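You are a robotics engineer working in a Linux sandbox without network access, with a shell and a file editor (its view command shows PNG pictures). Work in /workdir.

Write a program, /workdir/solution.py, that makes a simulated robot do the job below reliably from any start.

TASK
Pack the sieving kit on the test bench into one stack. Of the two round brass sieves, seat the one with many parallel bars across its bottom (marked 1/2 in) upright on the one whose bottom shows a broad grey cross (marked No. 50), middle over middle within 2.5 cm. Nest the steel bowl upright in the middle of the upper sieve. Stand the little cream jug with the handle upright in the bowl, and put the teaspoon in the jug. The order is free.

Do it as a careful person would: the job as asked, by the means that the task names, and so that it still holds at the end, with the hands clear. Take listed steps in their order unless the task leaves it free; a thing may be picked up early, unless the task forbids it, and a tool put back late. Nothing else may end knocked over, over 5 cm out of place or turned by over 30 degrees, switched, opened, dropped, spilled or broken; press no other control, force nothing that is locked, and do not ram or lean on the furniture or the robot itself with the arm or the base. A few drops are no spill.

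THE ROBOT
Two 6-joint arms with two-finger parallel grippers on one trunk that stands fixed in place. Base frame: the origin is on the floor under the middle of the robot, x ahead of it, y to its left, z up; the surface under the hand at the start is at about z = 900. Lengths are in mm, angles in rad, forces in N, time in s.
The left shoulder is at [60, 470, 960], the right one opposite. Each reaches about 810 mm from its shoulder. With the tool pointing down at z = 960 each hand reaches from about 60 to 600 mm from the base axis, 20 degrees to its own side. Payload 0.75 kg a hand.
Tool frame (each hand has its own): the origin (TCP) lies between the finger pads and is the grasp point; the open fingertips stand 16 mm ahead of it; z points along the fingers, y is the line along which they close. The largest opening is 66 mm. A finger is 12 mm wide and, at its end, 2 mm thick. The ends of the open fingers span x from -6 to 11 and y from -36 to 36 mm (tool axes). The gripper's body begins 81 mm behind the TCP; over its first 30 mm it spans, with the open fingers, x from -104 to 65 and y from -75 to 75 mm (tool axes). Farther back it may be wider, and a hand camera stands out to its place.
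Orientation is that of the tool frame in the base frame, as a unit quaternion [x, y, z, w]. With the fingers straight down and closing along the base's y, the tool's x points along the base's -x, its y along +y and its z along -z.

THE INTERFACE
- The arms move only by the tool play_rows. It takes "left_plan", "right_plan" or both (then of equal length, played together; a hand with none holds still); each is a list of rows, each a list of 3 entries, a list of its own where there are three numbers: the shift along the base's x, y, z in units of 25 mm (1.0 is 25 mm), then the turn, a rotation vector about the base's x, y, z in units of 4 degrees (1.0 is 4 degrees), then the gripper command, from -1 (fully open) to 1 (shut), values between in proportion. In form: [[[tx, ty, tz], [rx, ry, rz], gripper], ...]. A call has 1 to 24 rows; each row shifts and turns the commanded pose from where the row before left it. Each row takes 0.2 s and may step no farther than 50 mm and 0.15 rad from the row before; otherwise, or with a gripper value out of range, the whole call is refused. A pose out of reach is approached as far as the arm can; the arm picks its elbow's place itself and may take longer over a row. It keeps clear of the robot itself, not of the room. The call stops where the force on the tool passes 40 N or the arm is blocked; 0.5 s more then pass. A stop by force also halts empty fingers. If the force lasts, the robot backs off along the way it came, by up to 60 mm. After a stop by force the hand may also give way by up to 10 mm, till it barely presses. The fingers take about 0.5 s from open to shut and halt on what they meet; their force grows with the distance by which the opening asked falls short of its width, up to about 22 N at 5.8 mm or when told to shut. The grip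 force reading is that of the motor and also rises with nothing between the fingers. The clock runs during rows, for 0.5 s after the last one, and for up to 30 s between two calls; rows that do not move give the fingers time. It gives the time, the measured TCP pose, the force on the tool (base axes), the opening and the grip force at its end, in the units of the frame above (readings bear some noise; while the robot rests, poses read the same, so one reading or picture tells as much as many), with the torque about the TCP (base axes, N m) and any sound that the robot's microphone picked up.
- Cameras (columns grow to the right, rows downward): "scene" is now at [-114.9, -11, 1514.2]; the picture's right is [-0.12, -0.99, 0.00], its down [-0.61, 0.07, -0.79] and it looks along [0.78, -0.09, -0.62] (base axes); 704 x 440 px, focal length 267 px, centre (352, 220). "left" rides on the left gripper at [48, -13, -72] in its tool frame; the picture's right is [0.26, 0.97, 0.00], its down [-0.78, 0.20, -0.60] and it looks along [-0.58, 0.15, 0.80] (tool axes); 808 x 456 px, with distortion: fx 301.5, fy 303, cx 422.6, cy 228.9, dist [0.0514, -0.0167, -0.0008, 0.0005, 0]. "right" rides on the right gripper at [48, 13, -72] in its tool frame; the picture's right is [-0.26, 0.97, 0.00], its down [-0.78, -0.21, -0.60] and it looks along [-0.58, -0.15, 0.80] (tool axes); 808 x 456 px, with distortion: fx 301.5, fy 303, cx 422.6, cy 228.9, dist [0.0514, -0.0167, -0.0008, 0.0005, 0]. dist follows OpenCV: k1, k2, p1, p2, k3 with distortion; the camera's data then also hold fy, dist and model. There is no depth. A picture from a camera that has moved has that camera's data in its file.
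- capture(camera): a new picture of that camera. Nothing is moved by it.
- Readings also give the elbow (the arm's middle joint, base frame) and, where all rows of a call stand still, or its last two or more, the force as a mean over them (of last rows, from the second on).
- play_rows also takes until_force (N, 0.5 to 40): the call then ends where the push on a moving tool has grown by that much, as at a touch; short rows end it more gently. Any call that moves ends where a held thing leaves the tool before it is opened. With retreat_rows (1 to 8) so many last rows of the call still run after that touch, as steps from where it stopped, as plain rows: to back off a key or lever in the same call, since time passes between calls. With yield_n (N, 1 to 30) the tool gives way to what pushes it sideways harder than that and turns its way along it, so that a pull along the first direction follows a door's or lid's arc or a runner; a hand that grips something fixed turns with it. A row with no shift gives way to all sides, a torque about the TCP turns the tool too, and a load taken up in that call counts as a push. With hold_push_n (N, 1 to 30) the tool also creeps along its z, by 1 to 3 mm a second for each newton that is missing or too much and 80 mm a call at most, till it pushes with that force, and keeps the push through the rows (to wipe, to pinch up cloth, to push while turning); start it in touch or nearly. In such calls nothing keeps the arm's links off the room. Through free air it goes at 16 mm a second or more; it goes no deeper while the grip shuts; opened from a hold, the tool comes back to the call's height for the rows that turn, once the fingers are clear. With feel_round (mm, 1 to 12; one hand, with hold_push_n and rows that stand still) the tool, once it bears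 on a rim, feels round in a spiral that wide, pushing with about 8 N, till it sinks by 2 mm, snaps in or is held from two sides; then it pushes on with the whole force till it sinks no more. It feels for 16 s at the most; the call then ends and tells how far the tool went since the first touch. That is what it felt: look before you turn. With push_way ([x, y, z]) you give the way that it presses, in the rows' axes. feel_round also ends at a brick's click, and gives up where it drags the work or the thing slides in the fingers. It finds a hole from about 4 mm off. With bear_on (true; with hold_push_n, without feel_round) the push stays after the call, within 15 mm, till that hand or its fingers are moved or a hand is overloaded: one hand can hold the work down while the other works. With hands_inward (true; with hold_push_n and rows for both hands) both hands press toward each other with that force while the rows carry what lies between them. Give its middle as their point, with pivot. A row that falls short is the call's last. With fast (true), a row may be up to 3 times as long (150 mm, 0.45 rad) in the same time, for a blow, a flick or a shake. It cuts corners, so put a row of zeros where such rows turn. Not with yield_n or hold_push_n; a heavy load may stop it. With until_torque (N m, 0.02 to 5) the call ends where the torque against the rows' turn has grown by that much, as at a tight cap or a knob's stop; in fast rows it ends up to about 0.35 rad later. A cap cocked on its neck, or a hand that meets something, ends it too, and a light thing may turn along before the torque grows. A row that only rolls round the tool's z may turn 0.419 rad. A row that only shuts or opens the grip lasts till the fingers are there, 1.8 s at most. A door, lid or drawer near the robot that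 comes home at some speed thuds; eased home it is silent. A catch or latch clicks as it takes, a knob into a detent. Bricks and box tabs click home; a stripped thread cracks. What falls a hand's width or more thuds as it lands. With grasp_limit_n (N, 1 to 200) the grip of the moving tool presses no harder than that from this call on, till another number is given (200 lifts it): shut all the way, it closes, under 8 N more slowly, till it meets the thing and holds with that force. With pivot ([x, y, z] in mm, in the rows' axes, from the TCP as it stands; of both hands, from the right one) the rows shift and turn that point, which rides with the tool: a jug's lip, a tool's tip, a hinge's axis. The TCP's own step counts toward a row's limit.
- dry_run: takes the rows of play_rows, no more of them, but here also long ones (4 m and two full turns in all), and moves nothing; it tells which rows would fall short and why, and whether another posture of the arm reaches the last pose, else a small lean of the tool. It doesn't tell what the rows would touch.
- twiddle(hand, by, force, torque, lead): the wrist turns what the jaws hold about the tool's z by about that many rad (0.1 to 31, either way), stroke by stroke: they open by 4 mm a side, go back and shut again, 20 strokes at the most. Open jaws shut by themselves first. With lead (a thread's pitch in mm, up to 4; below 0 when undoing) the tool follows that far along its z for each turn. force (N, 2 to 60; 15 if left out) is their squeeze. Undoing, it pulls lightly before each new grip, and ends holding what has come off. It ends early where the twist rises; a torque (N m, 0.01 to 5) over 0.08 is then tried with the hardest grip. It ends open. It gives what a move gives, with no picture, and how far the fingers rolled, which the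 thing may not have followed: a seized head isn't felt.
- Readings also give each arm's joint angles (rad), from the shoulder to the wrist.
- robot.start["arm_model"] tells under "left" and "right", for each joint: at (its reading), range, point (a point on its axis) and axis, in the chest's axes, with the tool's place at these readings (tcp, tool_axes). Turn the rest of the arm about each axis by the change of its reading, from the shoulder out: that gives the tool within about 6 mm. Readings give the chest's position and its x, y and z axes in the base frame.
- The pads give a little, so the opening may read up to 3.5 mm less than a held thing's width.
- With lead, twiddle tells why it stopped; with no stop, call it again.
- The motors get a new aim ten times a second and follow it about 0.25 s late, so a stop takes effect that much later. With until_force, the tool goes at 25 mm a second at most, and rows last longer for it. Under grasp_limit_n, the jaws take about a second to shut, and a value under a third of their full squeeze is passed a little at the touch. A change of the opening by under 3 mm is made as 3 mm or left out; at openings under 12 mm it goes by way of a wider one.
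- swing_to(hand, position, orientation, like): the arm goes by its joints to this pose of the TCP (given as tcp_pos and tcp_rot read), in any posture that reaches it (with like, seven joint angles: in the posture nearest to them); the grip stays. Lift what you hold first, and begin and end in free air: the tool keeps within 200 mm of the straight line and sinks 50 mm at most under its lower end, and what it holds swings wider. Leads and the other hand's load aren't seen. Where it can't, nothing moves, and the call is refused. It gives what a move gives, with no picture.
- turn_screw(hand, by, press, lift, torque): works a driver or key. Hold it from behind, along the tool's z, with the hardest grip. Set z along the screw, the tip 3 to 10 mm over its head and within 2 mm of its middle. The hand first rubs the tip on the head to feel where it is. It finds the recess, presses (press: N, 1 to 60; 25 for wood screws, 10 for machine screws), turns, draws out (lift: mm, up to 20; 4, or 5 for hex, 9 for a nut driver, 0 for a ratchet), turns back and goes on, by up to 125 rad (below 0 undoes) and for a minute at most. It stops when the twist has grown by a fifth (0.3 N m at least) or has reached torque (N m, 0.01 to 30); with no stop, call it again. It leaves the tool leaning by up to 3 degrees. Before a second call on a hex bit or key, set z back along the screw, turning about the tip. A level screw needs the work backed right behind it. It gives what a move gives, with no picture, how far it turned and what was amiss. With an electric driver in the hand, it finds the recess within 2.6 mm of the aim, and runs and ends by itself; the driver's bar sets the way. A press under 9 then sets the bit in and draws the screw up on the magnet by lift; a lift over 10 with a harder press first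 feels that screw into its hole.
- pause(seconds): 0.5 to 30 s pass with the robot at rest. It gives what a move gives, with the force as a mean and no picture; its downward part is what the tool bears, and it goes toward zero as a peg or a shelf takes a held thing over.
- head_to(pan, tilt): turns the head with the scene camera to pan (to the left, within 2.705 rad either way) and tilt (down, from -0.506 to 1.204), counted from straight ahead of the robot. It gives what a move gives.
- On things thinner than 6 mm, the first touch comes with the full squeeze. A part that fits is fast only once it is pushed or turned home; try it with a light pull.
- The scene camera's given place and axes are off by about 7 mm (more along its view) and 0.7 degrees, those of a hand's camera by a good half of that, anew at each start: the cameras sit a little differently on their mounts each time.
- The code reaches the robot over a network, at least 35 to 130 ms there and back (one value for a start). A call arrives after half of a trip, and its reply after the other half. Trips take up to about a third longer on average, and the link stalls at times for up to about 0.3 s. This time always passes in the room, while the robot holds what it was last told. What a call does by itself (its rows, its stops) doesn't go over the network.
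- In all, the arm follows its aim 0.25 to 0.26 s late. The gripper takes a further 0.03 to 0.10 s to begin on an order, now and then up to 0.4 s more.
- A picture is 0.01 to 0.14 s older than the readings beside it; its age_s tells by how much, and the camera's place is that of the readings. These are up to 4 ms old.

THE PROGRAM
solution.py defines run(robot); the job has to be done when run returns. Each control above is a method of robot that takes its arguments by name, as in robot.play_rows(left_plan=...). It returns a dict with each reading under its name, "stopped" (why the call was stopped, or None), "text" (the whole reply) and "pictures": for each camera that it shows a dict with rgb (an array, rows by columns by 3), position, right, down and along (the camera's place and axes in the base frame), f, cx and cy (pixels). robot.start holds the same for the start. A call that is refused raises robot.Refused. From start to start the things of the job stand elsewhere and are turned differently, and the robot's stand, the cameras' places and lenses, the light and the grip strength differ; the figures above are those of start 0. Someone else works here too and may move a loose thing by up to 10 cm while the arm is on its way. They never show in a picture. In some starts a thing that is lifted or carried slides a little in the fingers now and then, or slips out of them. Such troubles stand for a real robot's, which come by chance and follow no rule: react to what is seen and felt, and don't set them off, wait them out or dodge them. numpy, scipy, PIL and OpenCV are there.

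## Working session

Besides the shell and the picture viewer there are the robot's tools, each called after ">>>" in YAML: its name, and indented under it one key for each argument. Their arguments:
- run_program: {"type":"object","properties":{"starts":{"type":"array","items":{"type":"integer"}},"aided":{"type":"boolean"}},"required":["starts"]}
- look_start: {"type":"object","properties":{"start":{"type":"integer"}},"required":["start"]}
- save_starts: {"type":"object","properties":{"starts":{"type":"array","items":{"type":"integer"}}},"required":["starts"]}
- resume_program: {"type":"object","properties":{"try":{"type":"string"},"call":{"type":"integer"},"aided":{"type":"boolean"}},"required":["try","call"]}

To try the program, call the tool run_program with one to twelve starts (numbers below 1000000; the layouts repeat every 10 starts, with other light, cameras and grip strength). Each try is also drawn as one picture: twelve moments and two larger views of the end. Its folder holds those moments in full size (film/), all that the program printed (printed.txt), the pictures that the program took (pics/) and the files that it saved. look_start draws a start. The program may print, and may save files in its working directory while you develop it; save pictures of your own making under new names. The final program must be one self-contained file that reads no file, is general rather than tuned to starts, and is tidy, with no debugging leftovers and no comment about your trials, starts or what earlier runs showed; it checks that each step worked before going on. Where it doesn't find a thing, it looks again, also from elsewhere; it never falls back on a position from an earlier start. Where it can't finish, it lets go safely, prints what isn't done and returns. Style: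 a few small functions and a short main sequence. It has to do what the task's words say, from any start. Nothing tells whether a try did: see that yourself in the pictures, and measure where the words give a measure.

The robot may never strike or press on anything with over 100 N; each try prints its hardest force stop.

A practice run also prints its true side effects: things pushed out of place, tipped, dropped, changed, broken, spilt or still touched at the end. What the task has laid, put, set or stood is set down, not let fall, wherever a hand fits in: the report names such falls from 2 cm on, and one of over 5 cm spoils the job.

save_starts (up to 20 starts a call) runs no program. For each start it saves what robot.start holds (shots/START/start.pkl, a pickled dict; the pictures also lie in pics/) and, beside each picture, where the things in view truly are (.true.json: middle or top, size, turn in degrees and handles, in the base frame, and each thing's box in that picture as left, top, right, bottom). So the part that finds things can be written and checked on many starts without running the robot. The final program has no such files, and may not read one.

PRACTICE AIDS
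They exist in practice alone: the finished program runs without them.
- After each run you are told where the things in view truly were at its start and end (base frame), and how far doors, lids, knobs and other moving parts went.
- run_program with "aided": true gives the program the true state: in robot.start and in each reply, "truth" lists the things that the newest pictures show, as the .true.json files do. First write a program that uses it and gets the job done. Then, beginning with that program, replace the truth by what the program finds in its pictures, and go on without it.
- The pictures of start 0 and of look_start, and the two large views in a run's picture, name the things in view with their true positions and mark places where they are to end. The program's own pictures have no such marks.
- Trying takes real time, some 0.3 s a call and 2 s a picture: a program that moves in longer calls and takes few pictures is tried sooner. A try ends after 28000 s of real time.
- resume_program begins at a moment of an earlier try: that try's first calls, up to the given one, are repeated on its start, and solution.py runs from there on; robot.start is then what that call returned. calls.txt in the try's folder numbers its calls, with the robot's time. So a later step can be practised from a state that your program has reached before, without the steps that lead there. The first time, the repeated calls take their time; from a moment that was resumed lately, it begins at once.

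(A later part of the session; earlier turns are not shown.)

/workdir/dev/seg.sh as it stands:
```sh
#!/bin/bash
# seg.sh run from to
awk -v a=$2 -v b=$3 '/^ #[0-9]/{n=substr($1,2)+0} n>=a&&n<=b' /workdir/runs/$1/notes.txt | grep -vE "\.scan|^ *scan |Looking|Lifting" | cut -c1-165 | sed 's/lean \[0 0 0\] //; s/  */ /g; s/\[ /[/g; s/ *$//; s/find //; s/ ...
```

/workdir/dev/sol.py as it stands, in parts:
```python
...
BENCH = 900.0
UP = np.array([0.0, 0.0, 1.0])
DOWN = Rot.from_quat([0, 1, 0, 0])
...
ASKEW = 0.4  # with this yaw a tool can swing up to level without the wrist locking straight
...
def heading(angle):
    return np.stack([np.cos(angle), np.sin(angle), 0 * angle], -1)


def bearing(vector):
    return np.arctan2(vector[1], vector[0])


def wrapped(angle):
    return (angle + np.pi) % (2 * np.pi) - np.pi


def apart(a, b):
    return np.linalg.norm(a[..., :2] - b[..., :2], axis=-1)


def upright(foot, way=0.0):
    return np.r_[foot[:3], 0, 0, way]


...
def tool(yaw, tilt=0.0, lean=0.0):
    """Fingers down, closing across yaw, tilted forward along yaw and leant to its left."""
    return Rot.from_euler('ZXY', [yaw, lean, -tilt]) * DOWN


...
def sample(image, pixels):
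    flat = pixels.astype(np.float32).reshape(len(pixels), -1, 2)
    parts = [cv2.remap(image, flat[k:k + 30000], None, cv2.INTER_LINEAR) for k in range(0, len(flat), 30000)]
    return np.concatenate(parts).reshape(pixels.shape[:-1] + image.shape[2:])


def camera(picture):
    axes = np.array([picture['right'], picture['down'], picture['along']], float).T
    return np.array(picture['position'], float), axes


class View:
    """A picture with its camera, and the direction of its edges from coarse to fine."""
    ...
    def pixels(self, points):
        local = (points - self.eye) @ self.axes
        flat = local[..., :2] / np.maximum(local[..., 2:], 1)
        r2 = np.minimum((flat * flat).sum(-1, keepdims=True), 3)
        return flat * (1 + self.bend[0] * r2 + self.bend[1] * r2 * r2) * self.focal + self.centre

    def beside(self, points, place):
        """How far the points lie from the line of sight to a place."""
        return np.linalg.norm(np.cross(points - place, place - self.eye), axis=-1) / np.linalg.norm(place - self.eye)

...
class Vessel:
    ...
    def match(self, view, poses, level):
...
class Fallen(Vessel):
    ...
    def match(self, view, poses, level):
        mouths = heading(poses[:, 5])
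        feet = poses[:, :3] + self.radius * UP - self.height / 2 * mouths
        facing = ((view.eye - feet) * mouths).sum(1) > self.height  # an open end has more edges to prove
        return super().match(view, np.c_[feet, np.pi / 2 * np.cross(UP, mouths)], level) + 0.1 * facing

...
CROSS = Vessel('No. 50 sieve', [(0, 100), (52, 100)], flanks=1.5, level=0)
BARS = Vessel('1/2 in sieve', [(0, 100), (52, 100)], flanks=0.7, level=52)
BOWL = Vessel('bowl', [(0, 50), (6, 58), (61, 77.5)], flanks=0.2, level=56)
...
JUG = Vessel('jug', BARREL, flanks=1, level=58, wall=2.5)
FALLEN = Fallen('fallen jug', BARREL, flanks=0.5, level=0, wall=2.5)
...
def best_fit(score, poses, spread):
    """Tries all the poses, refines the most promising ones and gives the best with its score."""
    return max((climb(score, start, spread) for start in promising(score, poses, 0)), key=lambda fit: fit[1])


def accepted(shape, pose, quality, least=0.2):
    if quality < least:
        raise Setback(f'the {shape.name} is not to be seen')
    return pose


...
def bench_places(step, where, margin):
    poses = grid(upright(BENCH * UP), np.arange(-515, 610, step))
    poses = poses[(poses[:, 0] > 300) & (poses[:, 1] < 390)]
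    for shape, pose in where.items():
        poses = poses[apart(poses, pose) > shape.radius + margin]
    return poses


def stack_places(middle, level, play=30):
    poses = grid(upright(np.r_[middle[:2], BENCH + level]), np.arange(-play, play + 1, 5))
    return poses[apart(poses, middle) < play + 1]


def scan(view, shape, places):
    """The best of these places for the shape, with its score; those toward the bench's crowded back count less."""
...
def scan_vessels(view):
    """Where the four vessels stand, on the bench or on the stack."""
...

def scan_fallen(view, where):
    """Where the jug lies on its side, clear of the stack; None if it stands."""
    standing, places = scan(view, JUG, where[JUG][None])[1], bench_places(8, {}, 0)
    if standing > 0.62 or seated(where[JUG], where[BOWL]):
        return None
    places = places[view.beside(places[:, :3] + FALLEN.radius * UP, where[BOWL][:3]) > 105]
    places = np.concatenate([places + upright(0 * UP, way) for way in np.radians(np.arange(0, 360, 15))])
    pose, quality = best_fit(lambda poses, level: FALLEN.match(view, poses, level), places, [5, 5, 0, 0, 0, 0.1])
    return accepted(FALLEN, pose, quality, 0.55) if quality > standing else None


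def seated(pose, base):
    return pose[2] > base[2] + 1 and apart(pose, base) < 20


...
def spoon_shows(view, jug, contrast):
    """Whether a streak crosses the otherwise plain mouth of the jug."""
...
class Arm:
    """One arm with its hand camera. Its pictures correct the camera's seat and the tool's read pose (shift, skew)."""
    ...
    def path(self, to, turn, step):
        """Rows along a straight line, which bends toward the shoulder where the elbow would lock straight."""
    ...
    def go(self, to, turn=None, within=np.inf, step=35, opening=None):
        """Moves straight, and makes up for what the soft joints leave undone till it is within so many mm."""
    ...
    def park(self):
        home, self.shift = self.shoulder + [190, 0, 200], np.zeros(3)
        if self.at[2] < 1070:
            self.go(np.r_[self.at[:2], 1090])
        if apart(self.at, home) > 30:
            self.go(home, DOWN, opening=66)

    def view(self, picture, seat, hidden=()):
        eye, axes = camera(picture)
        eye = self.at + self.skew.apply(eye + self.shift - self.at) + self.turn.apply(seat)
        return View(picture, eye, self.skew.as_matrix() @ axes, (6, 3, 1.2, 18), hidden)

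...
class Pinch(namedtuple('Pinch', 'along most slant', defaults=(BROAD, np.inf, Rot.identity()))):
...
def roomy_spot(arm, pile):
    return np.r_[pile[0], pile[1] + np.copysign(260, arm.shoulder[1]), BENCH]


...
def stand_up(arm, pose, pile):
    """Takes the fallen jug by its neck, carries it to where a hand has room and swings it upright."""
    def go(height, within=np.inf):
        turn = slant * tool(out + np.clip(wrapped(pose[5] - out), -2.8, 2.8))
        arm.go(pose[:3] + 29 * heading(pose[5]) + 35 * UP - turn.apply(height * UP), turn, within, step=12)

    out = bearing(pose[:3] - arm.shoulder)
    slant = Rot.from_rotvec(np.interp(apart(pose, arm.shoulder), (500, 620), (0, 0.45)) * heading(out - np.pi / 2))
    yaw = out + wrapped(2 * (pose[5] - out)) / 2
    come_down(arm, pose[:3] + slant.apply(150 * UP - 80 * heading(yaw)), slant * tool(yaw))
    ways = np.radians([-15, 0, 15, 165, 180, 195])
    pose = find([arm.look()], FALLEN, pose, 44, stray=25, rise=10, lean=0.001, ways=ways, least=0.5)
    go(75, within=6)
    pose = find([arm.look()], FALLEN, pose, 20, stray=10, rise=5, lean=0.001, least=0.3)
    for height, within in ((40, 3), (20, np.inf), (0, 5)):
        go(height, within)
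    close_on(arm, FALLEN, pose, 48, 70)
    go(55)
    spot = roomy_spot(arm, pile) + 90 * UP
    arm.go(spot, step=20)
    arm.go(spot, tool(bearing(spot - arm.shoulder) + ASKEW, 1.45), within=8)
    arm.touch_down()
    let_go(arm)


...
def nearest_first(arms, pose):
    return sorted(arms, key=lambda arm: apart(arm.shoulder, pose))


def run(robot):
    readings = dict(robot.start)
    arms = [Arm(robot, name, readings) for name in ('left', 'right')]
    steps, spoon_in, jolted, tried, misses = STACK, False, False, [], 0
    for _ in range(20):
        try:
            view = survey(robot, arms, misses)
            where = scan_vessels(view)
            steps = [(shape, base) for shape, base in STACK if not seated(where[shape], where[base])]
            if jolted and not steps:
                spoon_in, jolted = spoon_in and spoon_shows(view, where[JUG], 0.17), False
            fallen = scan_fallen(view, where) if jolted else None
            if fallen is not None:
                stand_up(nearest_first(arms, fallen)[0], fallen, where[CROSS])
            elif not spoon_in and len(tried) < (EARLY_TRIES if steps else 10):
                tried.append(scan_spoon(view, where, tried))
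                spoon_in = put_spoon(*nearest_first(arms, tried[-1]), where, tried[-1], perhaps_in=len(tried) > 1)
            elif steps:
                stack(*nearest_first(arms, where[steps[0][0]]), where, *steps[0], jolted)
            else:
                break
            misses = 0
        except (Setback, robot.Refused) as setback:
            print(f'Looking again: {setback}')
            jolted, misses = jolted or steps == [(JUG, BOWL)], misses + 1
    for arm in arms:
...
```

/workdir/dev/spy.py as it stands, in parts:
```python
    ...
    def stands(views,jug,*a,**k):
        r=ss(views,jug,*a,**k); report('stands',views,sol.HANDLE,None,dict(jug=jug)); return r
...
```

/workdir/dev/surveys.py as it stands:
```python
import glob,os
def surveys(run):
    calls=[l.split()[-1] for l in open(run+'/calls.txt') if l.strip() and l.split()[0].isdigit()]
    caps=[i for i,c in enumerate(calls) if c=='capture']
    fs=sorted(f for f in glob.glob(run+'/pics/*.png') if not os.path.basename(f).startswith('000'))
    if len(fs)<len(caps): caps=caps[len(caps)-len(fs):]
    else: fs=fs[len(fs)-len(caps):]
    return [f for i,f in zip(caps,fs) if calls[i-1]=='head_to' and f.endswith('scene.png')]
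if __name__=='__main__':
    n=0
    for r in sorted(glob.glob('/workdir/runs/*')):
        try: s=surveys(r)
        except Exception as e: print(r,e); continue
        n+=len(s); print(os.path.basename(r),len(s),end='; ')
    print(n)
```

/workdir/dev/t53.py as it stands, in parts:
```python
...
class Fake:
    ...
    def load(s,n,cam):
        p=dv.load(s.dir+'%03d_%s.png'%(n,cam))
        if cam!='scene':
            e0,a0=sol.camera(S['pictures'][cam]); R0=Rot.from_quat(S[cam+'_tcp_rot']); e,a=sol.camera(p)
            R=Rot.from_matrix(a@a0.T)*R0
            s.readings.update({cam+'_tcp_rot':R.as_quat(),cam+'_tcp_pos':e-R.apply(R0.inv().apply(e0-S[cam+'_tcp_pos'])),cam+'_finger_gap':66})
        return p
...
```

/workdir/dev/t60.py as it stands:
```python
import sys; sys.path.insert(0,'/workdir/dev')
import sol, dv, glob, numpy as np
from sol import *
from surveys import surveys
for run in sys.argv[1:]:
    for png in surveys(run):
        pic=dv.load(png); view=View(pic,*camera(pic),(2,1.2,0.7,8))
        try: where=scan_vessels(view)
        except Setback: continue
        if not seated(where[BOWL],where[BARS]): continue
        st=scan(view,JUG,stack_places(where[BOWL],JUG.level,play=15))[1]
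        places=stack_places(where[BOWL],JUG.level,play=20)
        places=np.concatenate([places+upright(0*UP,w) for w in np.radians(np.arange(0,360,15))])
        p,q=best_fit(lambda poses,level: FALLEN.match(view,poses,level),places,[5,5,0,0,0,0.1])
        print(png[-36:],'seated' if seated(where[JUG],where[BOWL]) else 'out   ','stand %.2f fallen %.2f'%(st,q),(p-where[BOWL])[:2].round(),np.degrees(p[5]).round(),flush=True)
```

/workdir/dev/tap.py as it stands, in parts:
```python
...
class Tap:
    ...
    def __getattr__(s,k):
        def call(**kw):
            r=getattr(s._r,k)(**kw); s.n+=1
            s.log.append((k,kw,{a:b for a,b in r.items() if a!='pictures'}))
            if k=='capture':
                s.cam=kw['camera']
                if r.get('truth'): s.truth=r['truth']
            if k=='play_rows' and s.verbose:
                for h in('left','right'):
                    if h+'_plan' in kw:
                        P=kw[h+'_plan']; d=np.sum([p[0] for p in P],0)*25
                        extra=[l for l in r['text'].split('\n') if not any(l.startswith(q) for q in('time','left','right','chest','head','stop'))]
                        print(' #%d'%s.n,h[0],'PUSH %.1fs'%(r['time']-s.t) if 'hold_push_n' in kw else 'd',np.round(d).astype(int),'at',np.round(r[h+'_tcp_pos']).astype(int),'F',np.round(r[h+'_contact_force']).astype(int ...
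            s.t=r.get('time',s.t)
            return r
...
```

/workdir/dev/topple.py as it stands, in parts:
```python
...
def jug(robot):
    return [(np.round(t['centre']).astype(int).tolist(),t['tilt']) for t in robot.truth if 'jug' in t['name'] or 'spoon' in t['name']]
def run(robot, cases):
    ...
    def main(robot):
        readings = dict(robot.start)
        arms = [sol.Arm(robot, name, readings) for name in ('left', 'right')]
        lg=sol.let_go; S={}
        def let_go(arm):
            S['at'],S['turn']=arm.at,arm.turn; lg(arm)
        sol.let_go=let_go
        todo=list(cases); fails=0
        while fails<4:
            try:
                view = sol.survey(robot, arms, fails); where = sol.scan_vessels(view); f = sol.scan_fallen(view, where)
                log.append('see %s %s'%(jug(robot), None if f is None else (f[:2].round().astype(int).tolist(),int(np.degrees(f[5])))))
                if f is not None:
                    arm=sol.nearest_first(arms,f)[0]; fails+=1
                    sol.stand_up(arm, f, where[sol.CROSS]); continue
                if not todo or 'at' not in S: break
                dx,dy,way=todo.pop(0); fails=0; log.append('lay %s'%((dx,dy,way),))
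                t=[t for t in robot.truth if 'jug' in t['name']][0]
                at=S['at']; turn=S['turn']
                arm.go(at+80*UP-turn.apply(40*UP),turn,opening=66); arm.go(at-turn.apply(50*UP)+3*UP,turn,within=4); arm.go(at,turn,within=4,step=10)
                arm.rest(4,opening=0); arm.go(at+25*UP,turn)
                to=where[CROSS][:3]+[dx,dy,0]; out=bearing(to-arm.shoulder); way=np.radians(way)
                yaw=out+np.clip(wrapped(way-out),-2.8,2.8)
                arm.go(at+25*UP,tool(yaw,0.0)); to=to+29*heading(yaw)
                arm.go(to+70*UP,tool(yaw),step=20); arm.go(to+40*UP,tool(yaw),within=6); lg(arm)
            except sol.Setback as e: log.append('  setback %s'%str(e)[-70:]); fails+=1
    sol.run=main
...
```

```bash
cd /workdir && python3 - <<'EOF'
s=open('dev/sol.py').read()
s=s.replace('''    arm.go(spot, step=20)
    arm.go(spot, tool(bearing(spot - arm.shoulder) + ASKEW, 1.45), within=8)
''','''    arm.go(spot, step=20)
    for tilt, within in ((0, np.inf), (1.45, 8)):
        arm.go(spot, tool(bearing(spot - arm.shoulder) + ASKEW, tilt), within)
''')
s=s.replace('''            self.go(home, DOWN, opening=66)
''','''            self.go(home, DOWN, opening=66)
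        joints = self.name + '_joint angles'
        if abs(self.readings[joints][4]) > 1.5:  # the wrist has flipped over
            self.readings.update(self.robot.swing_to(hand=self.name, position=list(home), orientation=[0, 1, 0, 0],
                                                     like=self.robot.start[joints]))
''')
open('dev/sol.py','w').write(s)
EOF
cat > solution.py <<'EOF'
import sys; sys.path.insert(0,'/workdir/dev')
import sol, numpy as np
from sol import *
def run(robot):
    readings = dict(robot.start)
    arms = [sol.Arm(robot, name, readings) for name in ('left', 'right')]
    for arm in arms: arm.park()
    arm=arms[1]
    def test(at,twist,t0,to,t1):
        at=np.array(at,float); to=np.array(to,float); out=bearing(at-arm.shoulder)
        arm.go(at,tool(out+twist,t0))
        turn=tool(bearing(to-arm.shoulder)+0.4,t1)
        try: arm.go(to,turn,within=8,step=20)
        except Setback as e: print(e)
        j=np.round(readings['right_joint angles'][4:6],1); e=np.linalg.norm(arm.at-to).round(),np.degrees((turn*arm.turn.inv()).magnitude()).round()
        try: arm.park()
        except robot.Refused as r: print(r)
        print(to,twist,*e,j,'park',np.linalg.norm(arm.at-arm.shoulder-[190,0,200]).round(),np.round(readings['right_joint angles'][4],1))
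    test((395,-290,1060),-2.8,0,(395,-290,1060),1.45)
    for to in ((370,-250,1110),(500,-200,1110),(430,-10,1170)):
        for twist in (-0.7,-1.5,-2.3,-2.8):
            t=0.25*np.cos(twist) if to[1]<-100 else min(0,0.25*np.cos(twist))
            test((420,-200,1060),twist,t,to,1.36+t)
EOF
```

```text
(no output)
```

>>> run_program:
  starts: [251]
  aided: true

```text
start 251: the program ran to its end; ended at 186 s after 55 calls; force stops 0; side effects: none; picture: runs/091_start251/film.png
truly, at the start (base frame, mm): test sieve middle [427.0, 249.0, 926.0], turned 179.0 degrees; test sieve middle [430.0, 30.0, 926.0], turned 0.0 degrees; weighing bowl middle [400.0, -377.0, 930.0], turned -115.0 degrees; creamer jug middle [381.0, -224.0, 937.0], turned 3.0 degrees; teaspoon middle [410.0, -115.0, 907.0], turned 0.0 degrees; pan of damp stone middle [410.0, 490.0, 952.0], turned -87.0 degrees; pan of damp stone middle [410.0, 490.0, 917.0], turned -90.0 degrees; tin of asphalt binder middle [410.0, 660.0, 927.0], turned 0.0 degrees; sample cup middle [560.0, 490.0, 955.0], turned 0.0 degrees; asphalt core middle [410.0, 770.0, 931.0], turned 0.0 degrees; bench balance tare key middle [549.0, -405.0, 938.0], slid to -0.0 (shut 0.0, open 3.0); gauge plunger middle [655.0, -50.0, 1093.0], slid to -0.0 (shut 0.0, open 75.0); sample oven door middle [495.0, 823.0, 1137.0], turned to 0.0 degrees (shut 0.0, open 110.0); hot plate dial middle [584.0, 235.0, 939.0], turned to 0.0 degrees (shut 0.0, open 140.0)
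truly, at the end (base frame, mm): test sieve middle [427.0, 249.0, 926.0], turned 179.0 degrees; test sieve middle [430.0, 30.0, 926.0], turned 0.0 degrees; weighing bowl middle [400.0, -377.0, 930.0], turned -115.0 degrees; creamer jug middle [381.0, -224.0, 937.0], turned 3.0 degrees; teaspoon middle [410.0, -115.0, 907.0], turned 0.0 degrees; pan of damp stone middle [410.0, 490.0, 952.0], turned -87.0 degrees; pan of damp stone middle [410.0, 490.0, 917.0], turned -90.0 degrees; tin of asphalt binder middle [410.0, 660.0, 927.0], turned 0.0 degrees; bench balance tare key middle [549.0, -405.0, 938.0], slid to -0.0 (shut 0.0, open 3.0); sample cup middle [560.0, 490.0, 955.0], turned 0.0 degrees; asphalt core middle [410.0, 770.0, 931.0], turned 0.0 degrees; sample oven door middle [495.0, 823.0, 1137.0], turned to 0.0 degrees (shut 0.0, open 110.0)
truly, parts that move: bench balance tare key slides from 0 (shut) to 3 (open) mm: -0 at the start, -0 to -0 on the way, -0 at the end; gauge plunger slides from 0 (shut) to 75 (open) mm: -0 at the start, -0 to -0 on the way, -0 at the end; sample oven door turns from 0 (shut) to 110 (open) degrees: 0 at the start, 0 to 0 on the way, 0 at the end; hot plate dial turns from 0 (shut) to 140 (open) degrees: 0 at the start, 0 to 0 on the way, 0 at the end; bags drawer slides from 0 (shut) to 368 (open) mm: 0 at the start, 0 to 0 on the way, 0 at the end
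[ 395. -290. 1060.] -2.8 6.0 26.0 [-3.   0.1] park 4.0 -0.0
[ 370. -250. 1110.] -0.7 1.0 1.0 [2.  0.9] park 3.0 -0.0
[ 370. -250. 1110.] -1.5 7.0 0.0 [1.7 0.7] park 4.0 0.0
[ 370. -250. 1110.] -2.3 7.0 1.0 [1.2 0.7] park 4.0 0.0
[ 370. -250. 1110.] -2.8 5.0 2.0 [1.1 0.7] park 4.0 0.0
[ 500. -200. 1110.] -0.7 3.0 1.0 [2.1 0.8] park 6.0 0.0
[ 500. -200. 1110.] -1.5 4.0 1.0 [1.7 0.6] park 6.0 0.0
[ 500. -200. 1110.] -2.3 5.0 2.0 [1.2 0.6] park 5.0 0.0
[ 500. -200. 1110.] -2.8 3.0 3.0 [1.  0.6] park 6.0 0.0
[ 430.  -10. 1170.] -0.7 6.0 1.0 [1.3 0.6] park 4.0 0.0
[ 430.  -10. 1170.] -1.5 5.0 1.0 [1.3 0.6] park 5.0 0.0
[ 430.  -10. 1170.] -2.3 6.0 2.0 [0.9 0.7] park 8.0 -0.0
[ 430.  -10. 1170.] -2.8 5.0 2.0 [0.7 0.8] park 7.0 -0.0
```

```bash
cd /workdir && python3 - <<'EOF'
s=open('dev/sol.py').read()
a=s.index('def scan_fallen('); b=s.index('def seated(')
s=s[:a]+'''def scan_fallen(view, where):
    """Where the jug lies on its side, in the bowl or clear of the stack; None if it stands."""
    standing, places = scan(view, JUG, where[JUG][None])[1], stack_places(where[BOWL], JUG.level, play=15)
    if standing > (0.45 if seated(where[JUG], where[BOWL]) else 0.62):
        return None
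    if scan(view, JUG, places)[1] < 0.22:  # the bowl is empty
        places = bench_places(8, {}, 0)
        places = places[view.beside(places[:, :3] + FALLEN.radius * UP, where[BOWL][:3]) > 105]
    places = np.concatenate([places + upright(0 * UP, way) for way in np.radians(np.arange(0, 360, 15))])
    pose, quality = best_fit(lambda poses, level: FALLEN.match(view, poses, level), places, [5, 5, 0, 0, 0, 0.1])
    return accepted(FALLEN, pose, quality, 0.55) if quality > standing else None


'''+s[b:]
s=s.replace('''    go(55)
    spot = roomy_spot(arm, pile) + 90 * UP
    arm.go(spot, step=20)
''','''    go(55 + pose[2] - BENCH)
    spot = roomy_spot(arm, pile) + 90 * UP
    arm.go(np.r_[spot[:2], arm.at[2]], step=20)
''')
open('dev/sol.py','w').write(s)
t=open('dev/topple.py').read()
a=t.index("                to=where[CROSS]"); b=t.index("            except sol.Setback")
t=t[:a]+'''                inb=abs(dy)<50
                to=where[CROSS][:3]+[dx,dy,58*inb]-arm.shift*0; out=bearing(to-arm.shoulder); way=np.radians(way)
                if inb: to[:2]=[t for t in robot.truth if 'bowl' in t['name']][0]['centre'][:2]
                yaw=out+np.clip(wrapped(way-out),-2.8,2.8)
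                slant=Rot.from_rotvec(np.interp(apart(to, arm.shoulder), (500, 620), (0, 0.45)) * heading(out - np.pi / 2))
                arm.go(at+25*UP,tool(bearing(at-arm.shoulder)+0.4,0.0))
                arm.go(at+(25+120*inb)*UP,slant*tool(yaw)); to=to+26*heading(yaw)
                arm.go(to+35*UP+slant.apply((35+70*inb)*UP),step=20,within=10); arm.go(to+(40+12*inb)*UP,slant*tool(yaw),within=6,step=12); lg(arm)
'''+t[b:]
t=t.replace("log.append('see %s %s'%(jug(robot),","log.append('see %s %.2f %s'%(jug(robot),scan(view,JUG,stack_places(where[BOWL],JUG.level,play=15))[1],")
open('dev/topple.py','w').write(t)
t=open('dev/tap.py').read().replace(" if Tap.jug and h=='right' else []"," if Tap.jug else []")
open('dev/tap.py','w').write(t)
EOF
cat > solution.py <<'EOF'
import sys; sys.path.insert(0,'/workdir/dev')
import topple, tap
tap.Tap.jug=True
def run(robot): topple.run(robot, [(0,0,180),(0,0,-60)])
EOF
```

```text
(no output)
```

>>> resume_program:
  try: "083_start253"
  call: 147
  aided: true

```text
start 253: the program ran to its end; ended at 336 s after 70 calls; force stops 1, the hardest at 40 N; side effects: creamer jug tipped; creamer jug was let fall 3 cm into its place; picture: runs/092_start253/film.png
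truly, at the start (base frame, mm): test sieve middle [451.0, 265.0, 926.0], turned -89.0 degrees; test sieve middle [401.0, 28.0, 926.0], turned 98.0 degrees; weighing bowl middle [445.0, -297.0, 930.0], turned 0.0 degrees; creamer jug middle [412.0, -200.0, 937.0], turned 0.0 degrees; teaspoon middle [427.0, -114.0, 907.0], turned -2.0 degrees; gauge plunger middle [655.0, -50.0, 1093.0], slid to -0.0 (shut 0.0, open 75.0); bench balance tare key middle [549.0, -405.0, 938.0], slid to -0.0 (shut 0.0, open 3.0); hot plate dial middle [584.0, 235.0, 939.0], turned to 0.0 degrees (shut 0.0, open 140.0)
truly, at the end (base frame, mm): test sieve middle [398.0, 25.0, 978.0], turned -99.0 degrees; test sieve middle [401.0, 28.0, 926.0], turned 97.0 degrees; weighing bowl middle [397.0, 44.0, 986.0], turned 35.0 degrees; creamer jug middle [391.0, 37.0, 1003.0], turned 85.0 degrees; teaspoon middle [360.0, 35.0, 1000.0], turned -1.0 degrees; pan of damp stone middle [410.0, 490.0, 952.0], turned -87.0 degrees; pan of damp stone middle [410.0, 490.0, 917.0], turned -90.0 degrees; bench balance tare key middle [549.0, -405.0, 938.0], slid to -0.0 (shut 0.0, open 3.0); sample cup middle [560.0, 490.0, 955.0], turned 0.0 degrees
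truly, parts that move: gauge plunger slides from 0 (shut) to 75 (open) mm: -0 at the start, -0 to -0 on the way, -0 at the end; bench balance tare key slides from 0 (shut) to 3 (open) mm: -0 at the start, -0 to -0 on the way, -0 at the end; hot plate dial turns from 0 (shut) to 140 (open) degrees: 0 at the start, 0 to 0 on the way, 0 at the end; sample oven power switch turns from -12 (shut) to 12 (open) degrees: -12 at the start, -12 to -12 on the way, -12 at the end; sample oven door turns from 0 (shut) to 110 (open) degrees: 0 at the start, 0 to 0 on the way, 0 at the end; bags drawer slides from 0 (shut) to 368 (open) mm: 0 at the start, 0 to 0 on the way, 0 at the end
['#62  after the stop); the commanded pose is now the measured one']
see [([407, 32, 1003], 88), ([436, 53, 1001], 32)] 0.31 ([412, 16], 230)
see [([369, 255, 937], 0), ([365, 261, 967], 120)] 0.12 None
lay (0, 0, 180)
see [([389, 37, 1003], 88), ([357, 37, 1001], 35)] 0.53 None
lay (0, 0, -60)
  setback s are from after the stop); the commanded pose is now the measured one
see [([391, 37, 1003], 88), ([360, 35, 1000], 31)] 0.50 None
```

```bash
cd /workdir && dev/seg.sh 092_start253 3 24 | cut -c1-150; python3 dev/t60.py runs/092_start253; python3 - <<'EOF'
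import sys; sys.path.insert(0,'/workdir/dev')
import cv2,numpy as np
from surveys import surveys
fs=surveys('/workdir/runs/092_start253')[2:4]+surveys('/workdir/runs/084_start257')[-1:]
T=[]
for f in fs:
    S=cv2.imread(f); T.append(cv2.resize(S[150:270,240:420],(540,360),interpolation=cv2.INTER_CUBIC))
cv2.imwrite('/tmp/m.png',np.hstack(T))
EOF
```

```text
 #3 l d [179 -351 -15] at [429 120 1141] F [-19 17 -17] gap 65.6 ([407, 32, 1003], 88) ([436, 53, 1001], 32)
 #4 l d [8 -10 -44] at [441 107 1084] F [19 -18 11] gap 65.6 ([407, 32, 1003], 88) ([436, 53, 1001], 32)
 #5 l d [-3 3 13] at [438 109 1096] F [18 -17 11] gap 65.6 ([407, 32, 1003], 88) ([436, 53, 1001], 32)
 [l6] fallen jug q0.75 [401 48 964] d[-11 31 6] lean [0 0 407] ERR [3 5 -2] true [398 42 966] tilt 88 yaw -49.0
 #7 l d [-28 -22 -23] at [408 88 1070] F [13 -12 5] gap 65.6 ([407, 32, 1003], 88) ([436, 53, 1001], 32)
 #8 l d [-2 -2 -2] at [406 85 1072] F [19 -20 12] gap 65.6 ([407, 32, 1003], 88) ([436, 53, 1001], 32)
 #9 l d [2 0 -1] at [407 85 1072] F [16 -17 8] gap 65.6 ([407, 32, 1003], 88) ([436, 53, 1001], 32)
 [l10] fallen jug q0.48 [401 44 961] d[0 -3 -3] lean [0 0 405] ERR [3 2 -5] true [398 42 966] tilt 88 yaw -49.0
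 #11 l d [8 -12 -38] at [413 78 1053] F [4 -3 8] gap 65.6 ([407, 32, 1003], 88) ([436, 53, 1001], 32)
 #12 l d [1 -4 -19] at [415 74 1031] F [-7 9 -3] gap 65.6 ([405, 32, 1003], 88) ([435, 53, 1000], 32)
 #13 l d [-1 -1 3] at [414 73 1030] F [-14 16 -8] gap 65.6 ([405, 32, 1003], 87) ([435, 53, 1000], 32)
 #14 l d [1 0 4] at [415 72 1031] F [6 -7 6] gap 65.6 ([405, 32, 1003], 88) ([435, 53, 1000], 32)
 #15 l d [3 -3 -16] at [417 69 1023] F [6 -7 10] gap 65.3 ([405, 33, 1004], 88) ([435, 54, 1001], 31)
 #16 l d [4 -4 -28] at [420 65 998] F [3 -3 9] gap 65.6 ([403, 44, 1011], 97) ([433, 64, 1004], 27)
 #17 l d [0 0 0] at [421 65 996] F [-2 -1 5] gap 59.7 ([404, 41, 1011], 96) ([433, 64, 1003], 27)
 #18 l d [-19 25 110] at [405 85 1080] F [-2 1 -10] gap 59.7 ([389, 61, 1094], 96) ([427, 85, 1048], 24)
 #19 l d [3 183 0] at [408 271 1094] F [12 -7 4] gap 59.7 ([395, 251, 1108], 96) ([434, 275, 1062], 24)
 #20 l d [0 -3 -104] at [404 271 1004] F [3 -1 6] gap 59.7 ([383, 264, 1014], 92) ([429, 259, 970], 18)
 #21 l d [4 -3 -14] at [408 268 988] F [4 -1 5] gap 59.7 ([380, 253, 963], 14) ([424, 249, 988], 70)
 #22 l PUSH 3.4s [0 0 0] at [408 266 971] F [2 -1 10] gap 59.7 ([380, 252, 945], 13) ([423, 247, 971], 71)
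== let_go [left]
 #23 l d [0 0 0] at [408 266 968] F [1 -2 4] gap 65.9 ([369, 255, 937], 0) ([365, 261, 967], 120)
 #24 l d [0 0 30] at [406 269 983] F [-2 1 -11] gap 65.9 ([369, 255, 937], 0) ([365, 261, 967], 120)
runs/092_start253/pics/182_scene.png out    stand 0.31 fallen 0.58 [-2.  9.] 230.0
runs/092_start253/pics/212_scene.png out    stand 0.12 fallen 0.46 [-11.   7.] 101.0
runs/092_start253/pics/231_scene.png seated stand 0.53 fallen 0.79 [ -2. -11.] 180.0
runs/092_start253/pics/255_scene.png seated stand 0.50 fallen 0.80 [ 1. -9.] 182.0
```

View /tmp/m.png

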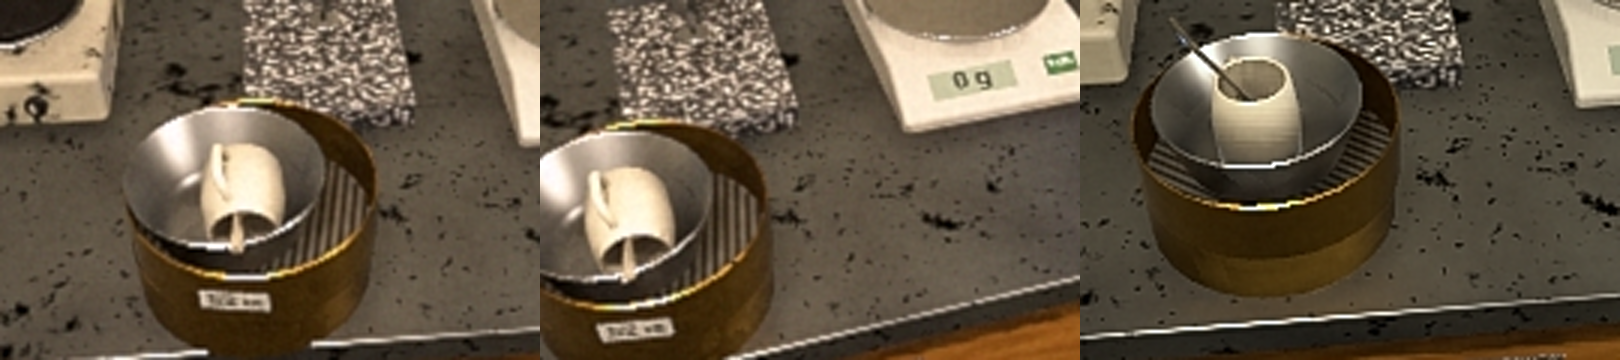

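```bash
cd /workdir && cat > dev/t61.py <<'EOF'
import sys; sys.path.insert(0,'/workdir/dev')
import sol, dv, glob, numpy as np
from sol import *
from surveys import surveys
for run in sys.argv[1:]:
    try: S=surveys(run)
    except Exception: continue
    if len(S)>8: S=S[2:8]+S[-2:]
    for png in S:
        pic=dv.load(png); view=View(pic,*camera(pic),(2,1.2,0.7,8))
        try: where=scan_vessels(view)
        except Setback: continue
        if not seated(where[BOWL],where[BARS]): continue
        standing, places = scan(view, JUG, where[JUG][None])[1], stack_places(where[BOWL], JUG.level, play=15)
        inb=scan(view,JUG,places)[1]; q=0; p=np.zeros(6)
        if standing<=0.62:
            if inb<0.22:
                places = bench_places(8, {}, 0)
                places = places[view.beside(places[:, :3] + FALLEN.radius * UP, where[BOWL][:3]) > 105]
            places=np.concatenate([places+upright(0*UP,w) for w in np.radians(np.arange(0,360,15))])
            p,q=best_fit(lambda poses,level: FALLEN.match(view,poses,level),places,[5,5,0,0,0,0.1])
        print(png.split('/')[1],png[-13:-10],'seated' if seated(where[JUG],where[BOWL]) else 'out','%.2f %.2f %.2f'%(standing,inb,q),*p[:3].round().astype(int),*where[JUG][:2].astype(int),flush=True)
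EOF
ls -d runs/0[5-9]*_start* | awk 'NR%2' > /tmp/l1; ls -d runs/0[5-9]*_start* | awk 'NR%2==0' > /tmp/l2; wc -l /tmp/l1
(OMP_NUM_THREADS=1 python3 dev/t61.py $(cat /tmp/l1) > /tmp/a.txt &  OMP_NUM_THREADS=1 python3 dev/t61.py $(cat /tmp/l2) > /tmp/b.txt; wait); cat /tmp/a.txt /tmp/b.txt | sort > /tmp/c.txt; wc -l /tmp/c.txt
```

```text
47 /tmp/l1
277 /tmp/c.txt
```

```bash
cd /workdir && python3 - <<'EOF'
import numpy as np
R=[l.split() for l in open('/tmp/c.txt')]
def f(r): return float(r[3]),float(r[4]),float(r[5])
seat=[r for r in R if r[2]=='seated']; out=[r for r in R if r[2]=='out']
print('seated',len(seat),'standing pct',np.percentile([f(r)[0] for r in seat],[0,5,25,50,100]))
print('seated margin>0.02:'); 
for r in seat:
    if f(r)[2]-f(r)[0]>0.02: print('  ',*r)
print('out, bowl score >0.17:')
for r in out:
    if f(r)[1]>0.17 and '253' not in r[0]: print('  ',*r)
print('out, standing<=0.62')
for r in out:
    if f(r)[0]<=0.62 and '253' not in r[0]: print('  ',r[0][:3],r[0][9:],*r[1:2],*r[3:8],'%+.2f'%(f(r)[2]-f(r)[0]))
EOF
```

```text
seated 138 standing pct [0.45  0.53  0.59  0.625 0.7  ]
seated margin>0.02:
   060_start207 179 seated 0.54 0.54 0.56 488 53 958 464 46
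   068_start220 176 seated 0.45 0.45 0.49 482 41 958 455 27
   076_start242 195 seated 0.55 0.55 0.58 427 -26 958 439 -18
   076_start242 404 seated 0.57 0.57 0.59 428 -25 958 439 -18
   082_start249 216 seated 0.53 0.53 0.55 496 -15 958 474 -25
   082_start252 190 seated 0.58 0.58 0.60 443 -16 958 430 -28
   083_start254 182 seated 0.58 0.58 0.62 541 42 958 521 28
   084_start259 179 seated 0.56 0.56 0.60 528 -3 958 500 -15
   092_start253 231 seated 0.53 0.53 0.79 398 16 958 391 13
   092_start253 255 seated 0.50 0.50 0.80 399 17 958 392 15
out, bowl score >0.17:
out, standing<=0.62
   050 202 182 0.42 0.14 0.86 415 -237 +0.44
   051 202 187 0.42 0.14 0.87 428 -241 +0.45
   053 202 212 0.41 0.13 0.85 402 -229 +0.44
   053 202 236 0.36 0.13 0.60 614 -450 +0.24
   053 202 247 0.40 0.13 0.61 546 -141 +0.21
   053 202 258 0.34 0.12 0.62 524 -149 +0.28
   053 202 269 0.35 0.12 0.59 613 -451 +0.24
   053 202 410 0.37 0.14 0.56 583 -301 +0.19
   053 202 422 0.40 0.12 0.56 580 -302 +0.16
   054 202 186 0.38 0.13 0.72 469 -259 +0.34
   054 202 211 0.40 0.14 0.84 451 -278 +0.44
   055 202 187 0.33 0.14 0.87 372 -377 +0.54
   057 202 199 0.47 0.14 0.88 414 -211 +0.41
   057 202 222 0.46 0.12 0.88 413 -211 +0.42
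   057 202 244 0.44 0.14 0.84 417 -213 +0.40
   057 202 265 0.43 0.13 0.82 421 -215 +0.39
   057 202 285 0.41 0.13 0.80 415 -220 +0.39
   058 202 182 0.42 0.14 0.89 401 -226 +0.47
   058 202 205 0.44 0.12 0.89 423 -222 +0.45
   070 235 162 0.35 0.10 0.89 369 -248 +0.54
   076 242 135 0.42 0.12 0.79 426 -442 +0.37
   083 251 181 0.33 0.10 0.74 406 -189 +0.41
   083 251 204 0.36 0.13 0.71 422 -180 +0.35
   083 251 223 0.38 0.10 0.75 413 -189 +0.37
   085 251 193 0.32 0.12 0.77 407 -187 +0.45
   085 251 216 0.35 0.13 0.82 427 -178 +0.47
   085 251 236 0.37 0.11 0.67 440 -170 +0.30
   087 251 194 0.30 0.13 0.78 407 -187 +0.48
   087 251 224 0.30 0.12 0.79 476 -222 +0.49
   087 251 275 0.42 0.10 0.75 464 -180 +0.33
   087 251 333 0.38 0.09 0.86 436 -182 +0.48
   088 251 264 0.56 0.12 0.87 462 -148 +0.31
   088 251 308 0.38 0.12 0.85 467 -161 +0.47
   088 251 355 0.51 0.13 0.70 444 -146 +0.19
   088 251 355 0.51 0.13 0.70 444 -146 +0.19
```

```bash
cd /workdir && python3 - <<'EOF'
s=open('dev/sol.py').read()
s=s.replace("if standing > (0.45 if seated(where[JUG], where[BOWL]) else 0.62):","if standing > 0.62:")
s=s.replace("if quality > standing else None","if quality > standing + 0.12 else None")
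s=s.replace('''            if jolted and not steps:
                spoon_in, jolted = spoon_in and spoon_shows(view, where[JUG], 0.17), False
            fallen = scan_fallen(view, where) if jolted else None
            if fallen is not None:
                stand_up(nearest_first(arms, fallen)[0], fallen, where[CROSS])
''','''            fallen = scan_fallen(view, where) if jolted else None
            if fallen is not None:
                steps = [(JUG, BOWL)]
                stand_up(nearest_first(arms, fallen)[0], fallen, where[CROSS])
            elif jolted and not steps:
                spoon_in, jolted = spoon_in and spoon_shows(view, where[JUG], 0.17), False
''')
s=s.replace("for _ in range(20):","for _ in range(24):")
open('dev/sol.py','w').write(s)
EOF
sed -i 's/\[(0,0,180),(0,0,-60)\]/[(0,0,180),(0,0,-55),(0,0,110)]/' solution.py
```

```text
(no output)
```

>>> resume_program:
  try: "083_start253"
  call: 147
  aided: true

```text
start 253: the program ran to its end; ended at 399 s after 105 calls; force stops 0; side effects: creamer jug tipped; picture: runs/093_start253/film.png
truly, at the start (base frame, mm): test sieve middle [451.0, 265.0, 926.0], turned -89.0 degrees; test sieve middle [401.0, 28.0, 926.0], turned 98.0 degrees; weighing bowl middle [445.0, -297.0, 930.0], turned 0.0 degrees; creamer jug middle [412.0, -200.0, 937.0], turned 0.0 degrees; teaspoon middle [427.0, -114.0, 907.0], turned -2.0 degrees; gauge plunger middle [655.0, -50.0, 1093.0], slid to -0.0 (shut 0.0, open 75.0); bench balance tare key middle [549.0, -405.0, 938.0], slid to -0.0 (shut 0.0, open 3.0); hot plate dial middle [584.0, 235.0, 939.0], turned to 0.0 degrees (shut 0.0, open 140.0)
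truly, at the end (base frame, mm): test sieve middle [395.0, 28.0, 978.0], turned -99.0 degrees; test sieve middle [401.0, 28.0, 926.0], turned 98.0 degrees; weighing bowl middle [380.0, 41.0, 986.0], turned 21.0 degrees; creamer jug middle [369.0, 20.0, 1001.0], turned -153.0 degrees; teaspoon middle [389.0, -2.0, 1001.0], turned 114.0 degrees; hot plate dial middle [584.0, 235.0, 939.0], turned to 0.0 degrees (shut 0.0, open 140.0); hot plate middle [710.0, 280.0, 942.0], turned -90.0 degrees; sample cup middle [560.0, 490.0, 955.0], turned 0.0 degrees; pan of damp stone middle [410.0, 490.0, 952.0], turned -87.0 degrees; pan of damp stone middle [410.0, 490.0, 917.0], turned -90.0 degrees; hot plate cord middle [906.0, 280.0, 960.0]; gauge plunger middle [655.0, -50.0, 1093.0], slid to -0.0 (shut 0.0, open 75.0); core height gauge middle [680.0, -50.0, 1040.0], turned -90.0 degrees; hot plate plug middle [930.0, 280.0, 1100.0], turned -90.0 degrees; bench balance tare key middle [549.0, -405.0, 938.0], slid to -0.0 (shut 0.0, open 3.0); tin of asphalt binder middle [410.0, 660.0, 927.0], turned 0.0 degrees
truly, parts that move: gauge plunger slides from 0 (shut) to 75 (open) mm: -0 at the start, -0 to -0 on the way, -0 at the end; bench balance tare key slides from 0 (shut) to 3 (open) mm: -0 at the start, -0 to -0 on the way, -0 at the end; hot plate dial turns from 0 (shut) to 140 (open) degrees: 0 at the start, 0 to 0 on the way, 0 at the end; sample oven power switch turns from -12 (shut) to 12 (open) degrees: -12 at the start, -12 to -12 on the way, -12 at the end; sample oven door turns from 0 (shut) to 110 (open) degrees: 0 at the start, 0 to 0 on the way, 0 at the end; bags drawer slides from 0 (shut) to 368 (open) mm: 0 at the start, 0 to 0 on the way, 0 at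 the end
['#96 the fallen jug is not to be seen', '#103 the fallen jug is not to be seen']
see [([407, 32, 1003], 88), ([436, 53, 1001], 32)] 0.31 ([411, 16], 230)
see [([365, 257, 937], 0), ([361, 262, 967], 118)] 0.13 None
lay (0, 0, 180)
see [([395, 43, 1003], 85), ([362, 40, 1000], 32)] 0.57 ([407, 20], 183)
see [([385, 254, 937], 0), ([382, 253, 963], 59)] 0.11 None
lay (0, 0, -55)
see [([369, 20, 1001], 85), ([389, -2, 1001], 145)] 0.18 ([545, -289], 81)
  setback the fallen jug is not to be seen
see [([369, 20, 1001], 85), ([389, -2, 1001], 145)] 0.14 ([628, 188], 275)
  setback the fallen jug is not to be seen
```

```bash
cd /workdir && cat > dev/t62.py <<'EOF'
import sys; sys.path.insert(0,'/workdir/dev')
import sol, dv, glob, numpy as np
from sol import *
from surveys import surveys
for png in sys.argv[1:]:
    pic=dv.load(png); view=View(pic,*camera(pic),(2,1.2,0.7,8))
    where=scan_vessels(view)
    places=stack_places(where[BOWL], JUG.level, play=15)
    inb=scan(view,JUG,places)[1]
    def warm(P):
        c=sample(view.rgb,view.pixels(P))+5.0
        return np.log(c[:,0]/c[:,2]),np.log(c.mean(1))
    w,g=warm(places[:,:3]+45*UP)
    w0,g0=warm(where[BOWL][:3]+55*UP+66*heading(np.arange(0,6.2,0.2)))
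    ways=np.concatenate([places+upright(0*UP,w_) for w_ in np.radians(np.arange(0,360,15))])
    p,q=best_fit(lambda poses,level: FALLEN.match(view,poses,level),ways,[5,5,0,0,0,0.1])
    print(png.split('/')[1],png[-13:-10],'%d %.2f %.2f %.2f %.2f %.2f %.2f'%(seated(where[JUG],where[BOWL]),inb,q,np.median(w),np.median(w0),np.median(g),np.median(g0)),int(apart(p,where[BOWL])),flush=True)
EOF
python3 - <<'EOF'
import sys; sys.path.insert(0,'/workdir/dev')
from surveys import surveys
R=[l.split() for l in open('/tmp/c.txt')]
seen=set(); L=[]
for r in R:
    k=(r[0][4:],r[2])
    if k in seen: continue
    seen.add(k); L.append('runs/%s/pics/%s_scene.png'%(r[0],r[1]))
L+=surveys('runs/093_start253')+surveys('runs/092_start253')[2:]
open('/tmp/l1','w').write('\n'.join(L[::2])); open('/tmp/l2','w').write('\n'.join(L[1::2])); print(len(L))
EOF
(OMP_NUM_THREADS=1 python3 dev/t62.py $(cat /tmp/l1) > /tmp/a.txt &  OMP_NUM_THREADS=1 python3 dev/t62.py $(cat /tmp/l2) > /tmp/b.txt; wait); cat /tmp/a.txt /tmp/b.txt | sort > /tmp/d.txt; python3 - <<'EOF'
import numpy as np
R=[l.split() for l in open('/tmp/d.txt')]
for name,sel in (('empty',[r for r in R if r[2]=='0' and '253' not in r[0]]),('standing',[r for r in R if r[2]=='1' and '253' not in r[0]])):
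    A=np.array([r[3:] for r in sel],float); A=np.c_[A,A[:,2]-A[:,3],A[:,4]-A[:,5]]
    print(name,len(A),'inb q w w0 g g0 d w-w0 g-g0'); print(np.percentile(A,[0,10,50,90,100],axis=0).round(2))
for r in R:
    if '253' in r[0]: print(*r)
EOF
```

```text
118
empty 54 inb q w w0 g g0 d w-w0 g-g0
[[ 6.00e-02  3.70e-01  0.00e+00  5.00e-02  4.48e+00  4.20e+00  9.00e+00
  -1.30e-01  2.00e-01]
 [ 8.00e-02  4.10e-01  9.00e-02  1.20e-01  4.68e+00  4.35e+00  1.10e+01
  -9.00e-02  2.90e-01]
 [ 1.10e-01  4.60e-01  1.60e-01  1.80e-01  5.04e+00  4.50e+00  3.40e+01
  -3.00e-02  5.20e-01]
 [ 1.40e-01  5.50e-01  2.30e-01  2.50e-01  5.35e+00  4.64e+00  4.00e+01
   3.00e-02  8.40e-01]
 [ 1.60e-01  5.70e-01  3.30e-01  3.10e-01  5.44e+00  4.70e+00  4.60e+01
   5.00e-02  9.30e-01]]
standing 54 inb q w w0 g g0 d w-w0 g-g0
[[ 0.45  0.49  0.13  0.08  5.18  4.09  4.   -0.07  0.78]
 [ 0.55  0.53  0.19  0.16  5.24  4.19  6.3   0.    0.86]
 [ 0.62  0.58  0.28  0.21  5.34  4.36 10.5   0.06  1.  ]
 [ 0.67  0.62  0.33  0.28  5.46  4.5  25.7   0.09  1.07]
 [ 0.7   0.65  0.37  0.37  5.49  4.62 31.    0.12  1.12]]
083_start253 144 0 0.14 0.47 0.23 0.23 4.94 4.61 13
092_start253 231 1 0.53 0.79 0.22 0.26 5.46 4.60 11
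092_start253 231 1 0.53 0.79 0.22 0.26 5.46 4.60 11
092_start253 255 1 0.50 0.80 0.23 0.28 5.45 4.56 9
093_start253 182 0 0.31 0.58 0.13 0.29 5.51 4.46 9
093_start253 210 0 0.13 0.45 0.26 0.22 4.89 4.62 10
093_start253 231 1 0.57 0.85 0.16 0.27 5.50 4.52 10
093_start253 259 0 0.11 0.55 0.26 0.23 4.89 4.62 30
093_start253 280 0 0.18 0.69 0.12 0.27 5.51 4.52 14
093_start253 288 0 0.14 0.69 0.12 0.29 5.51 4.51 16
```

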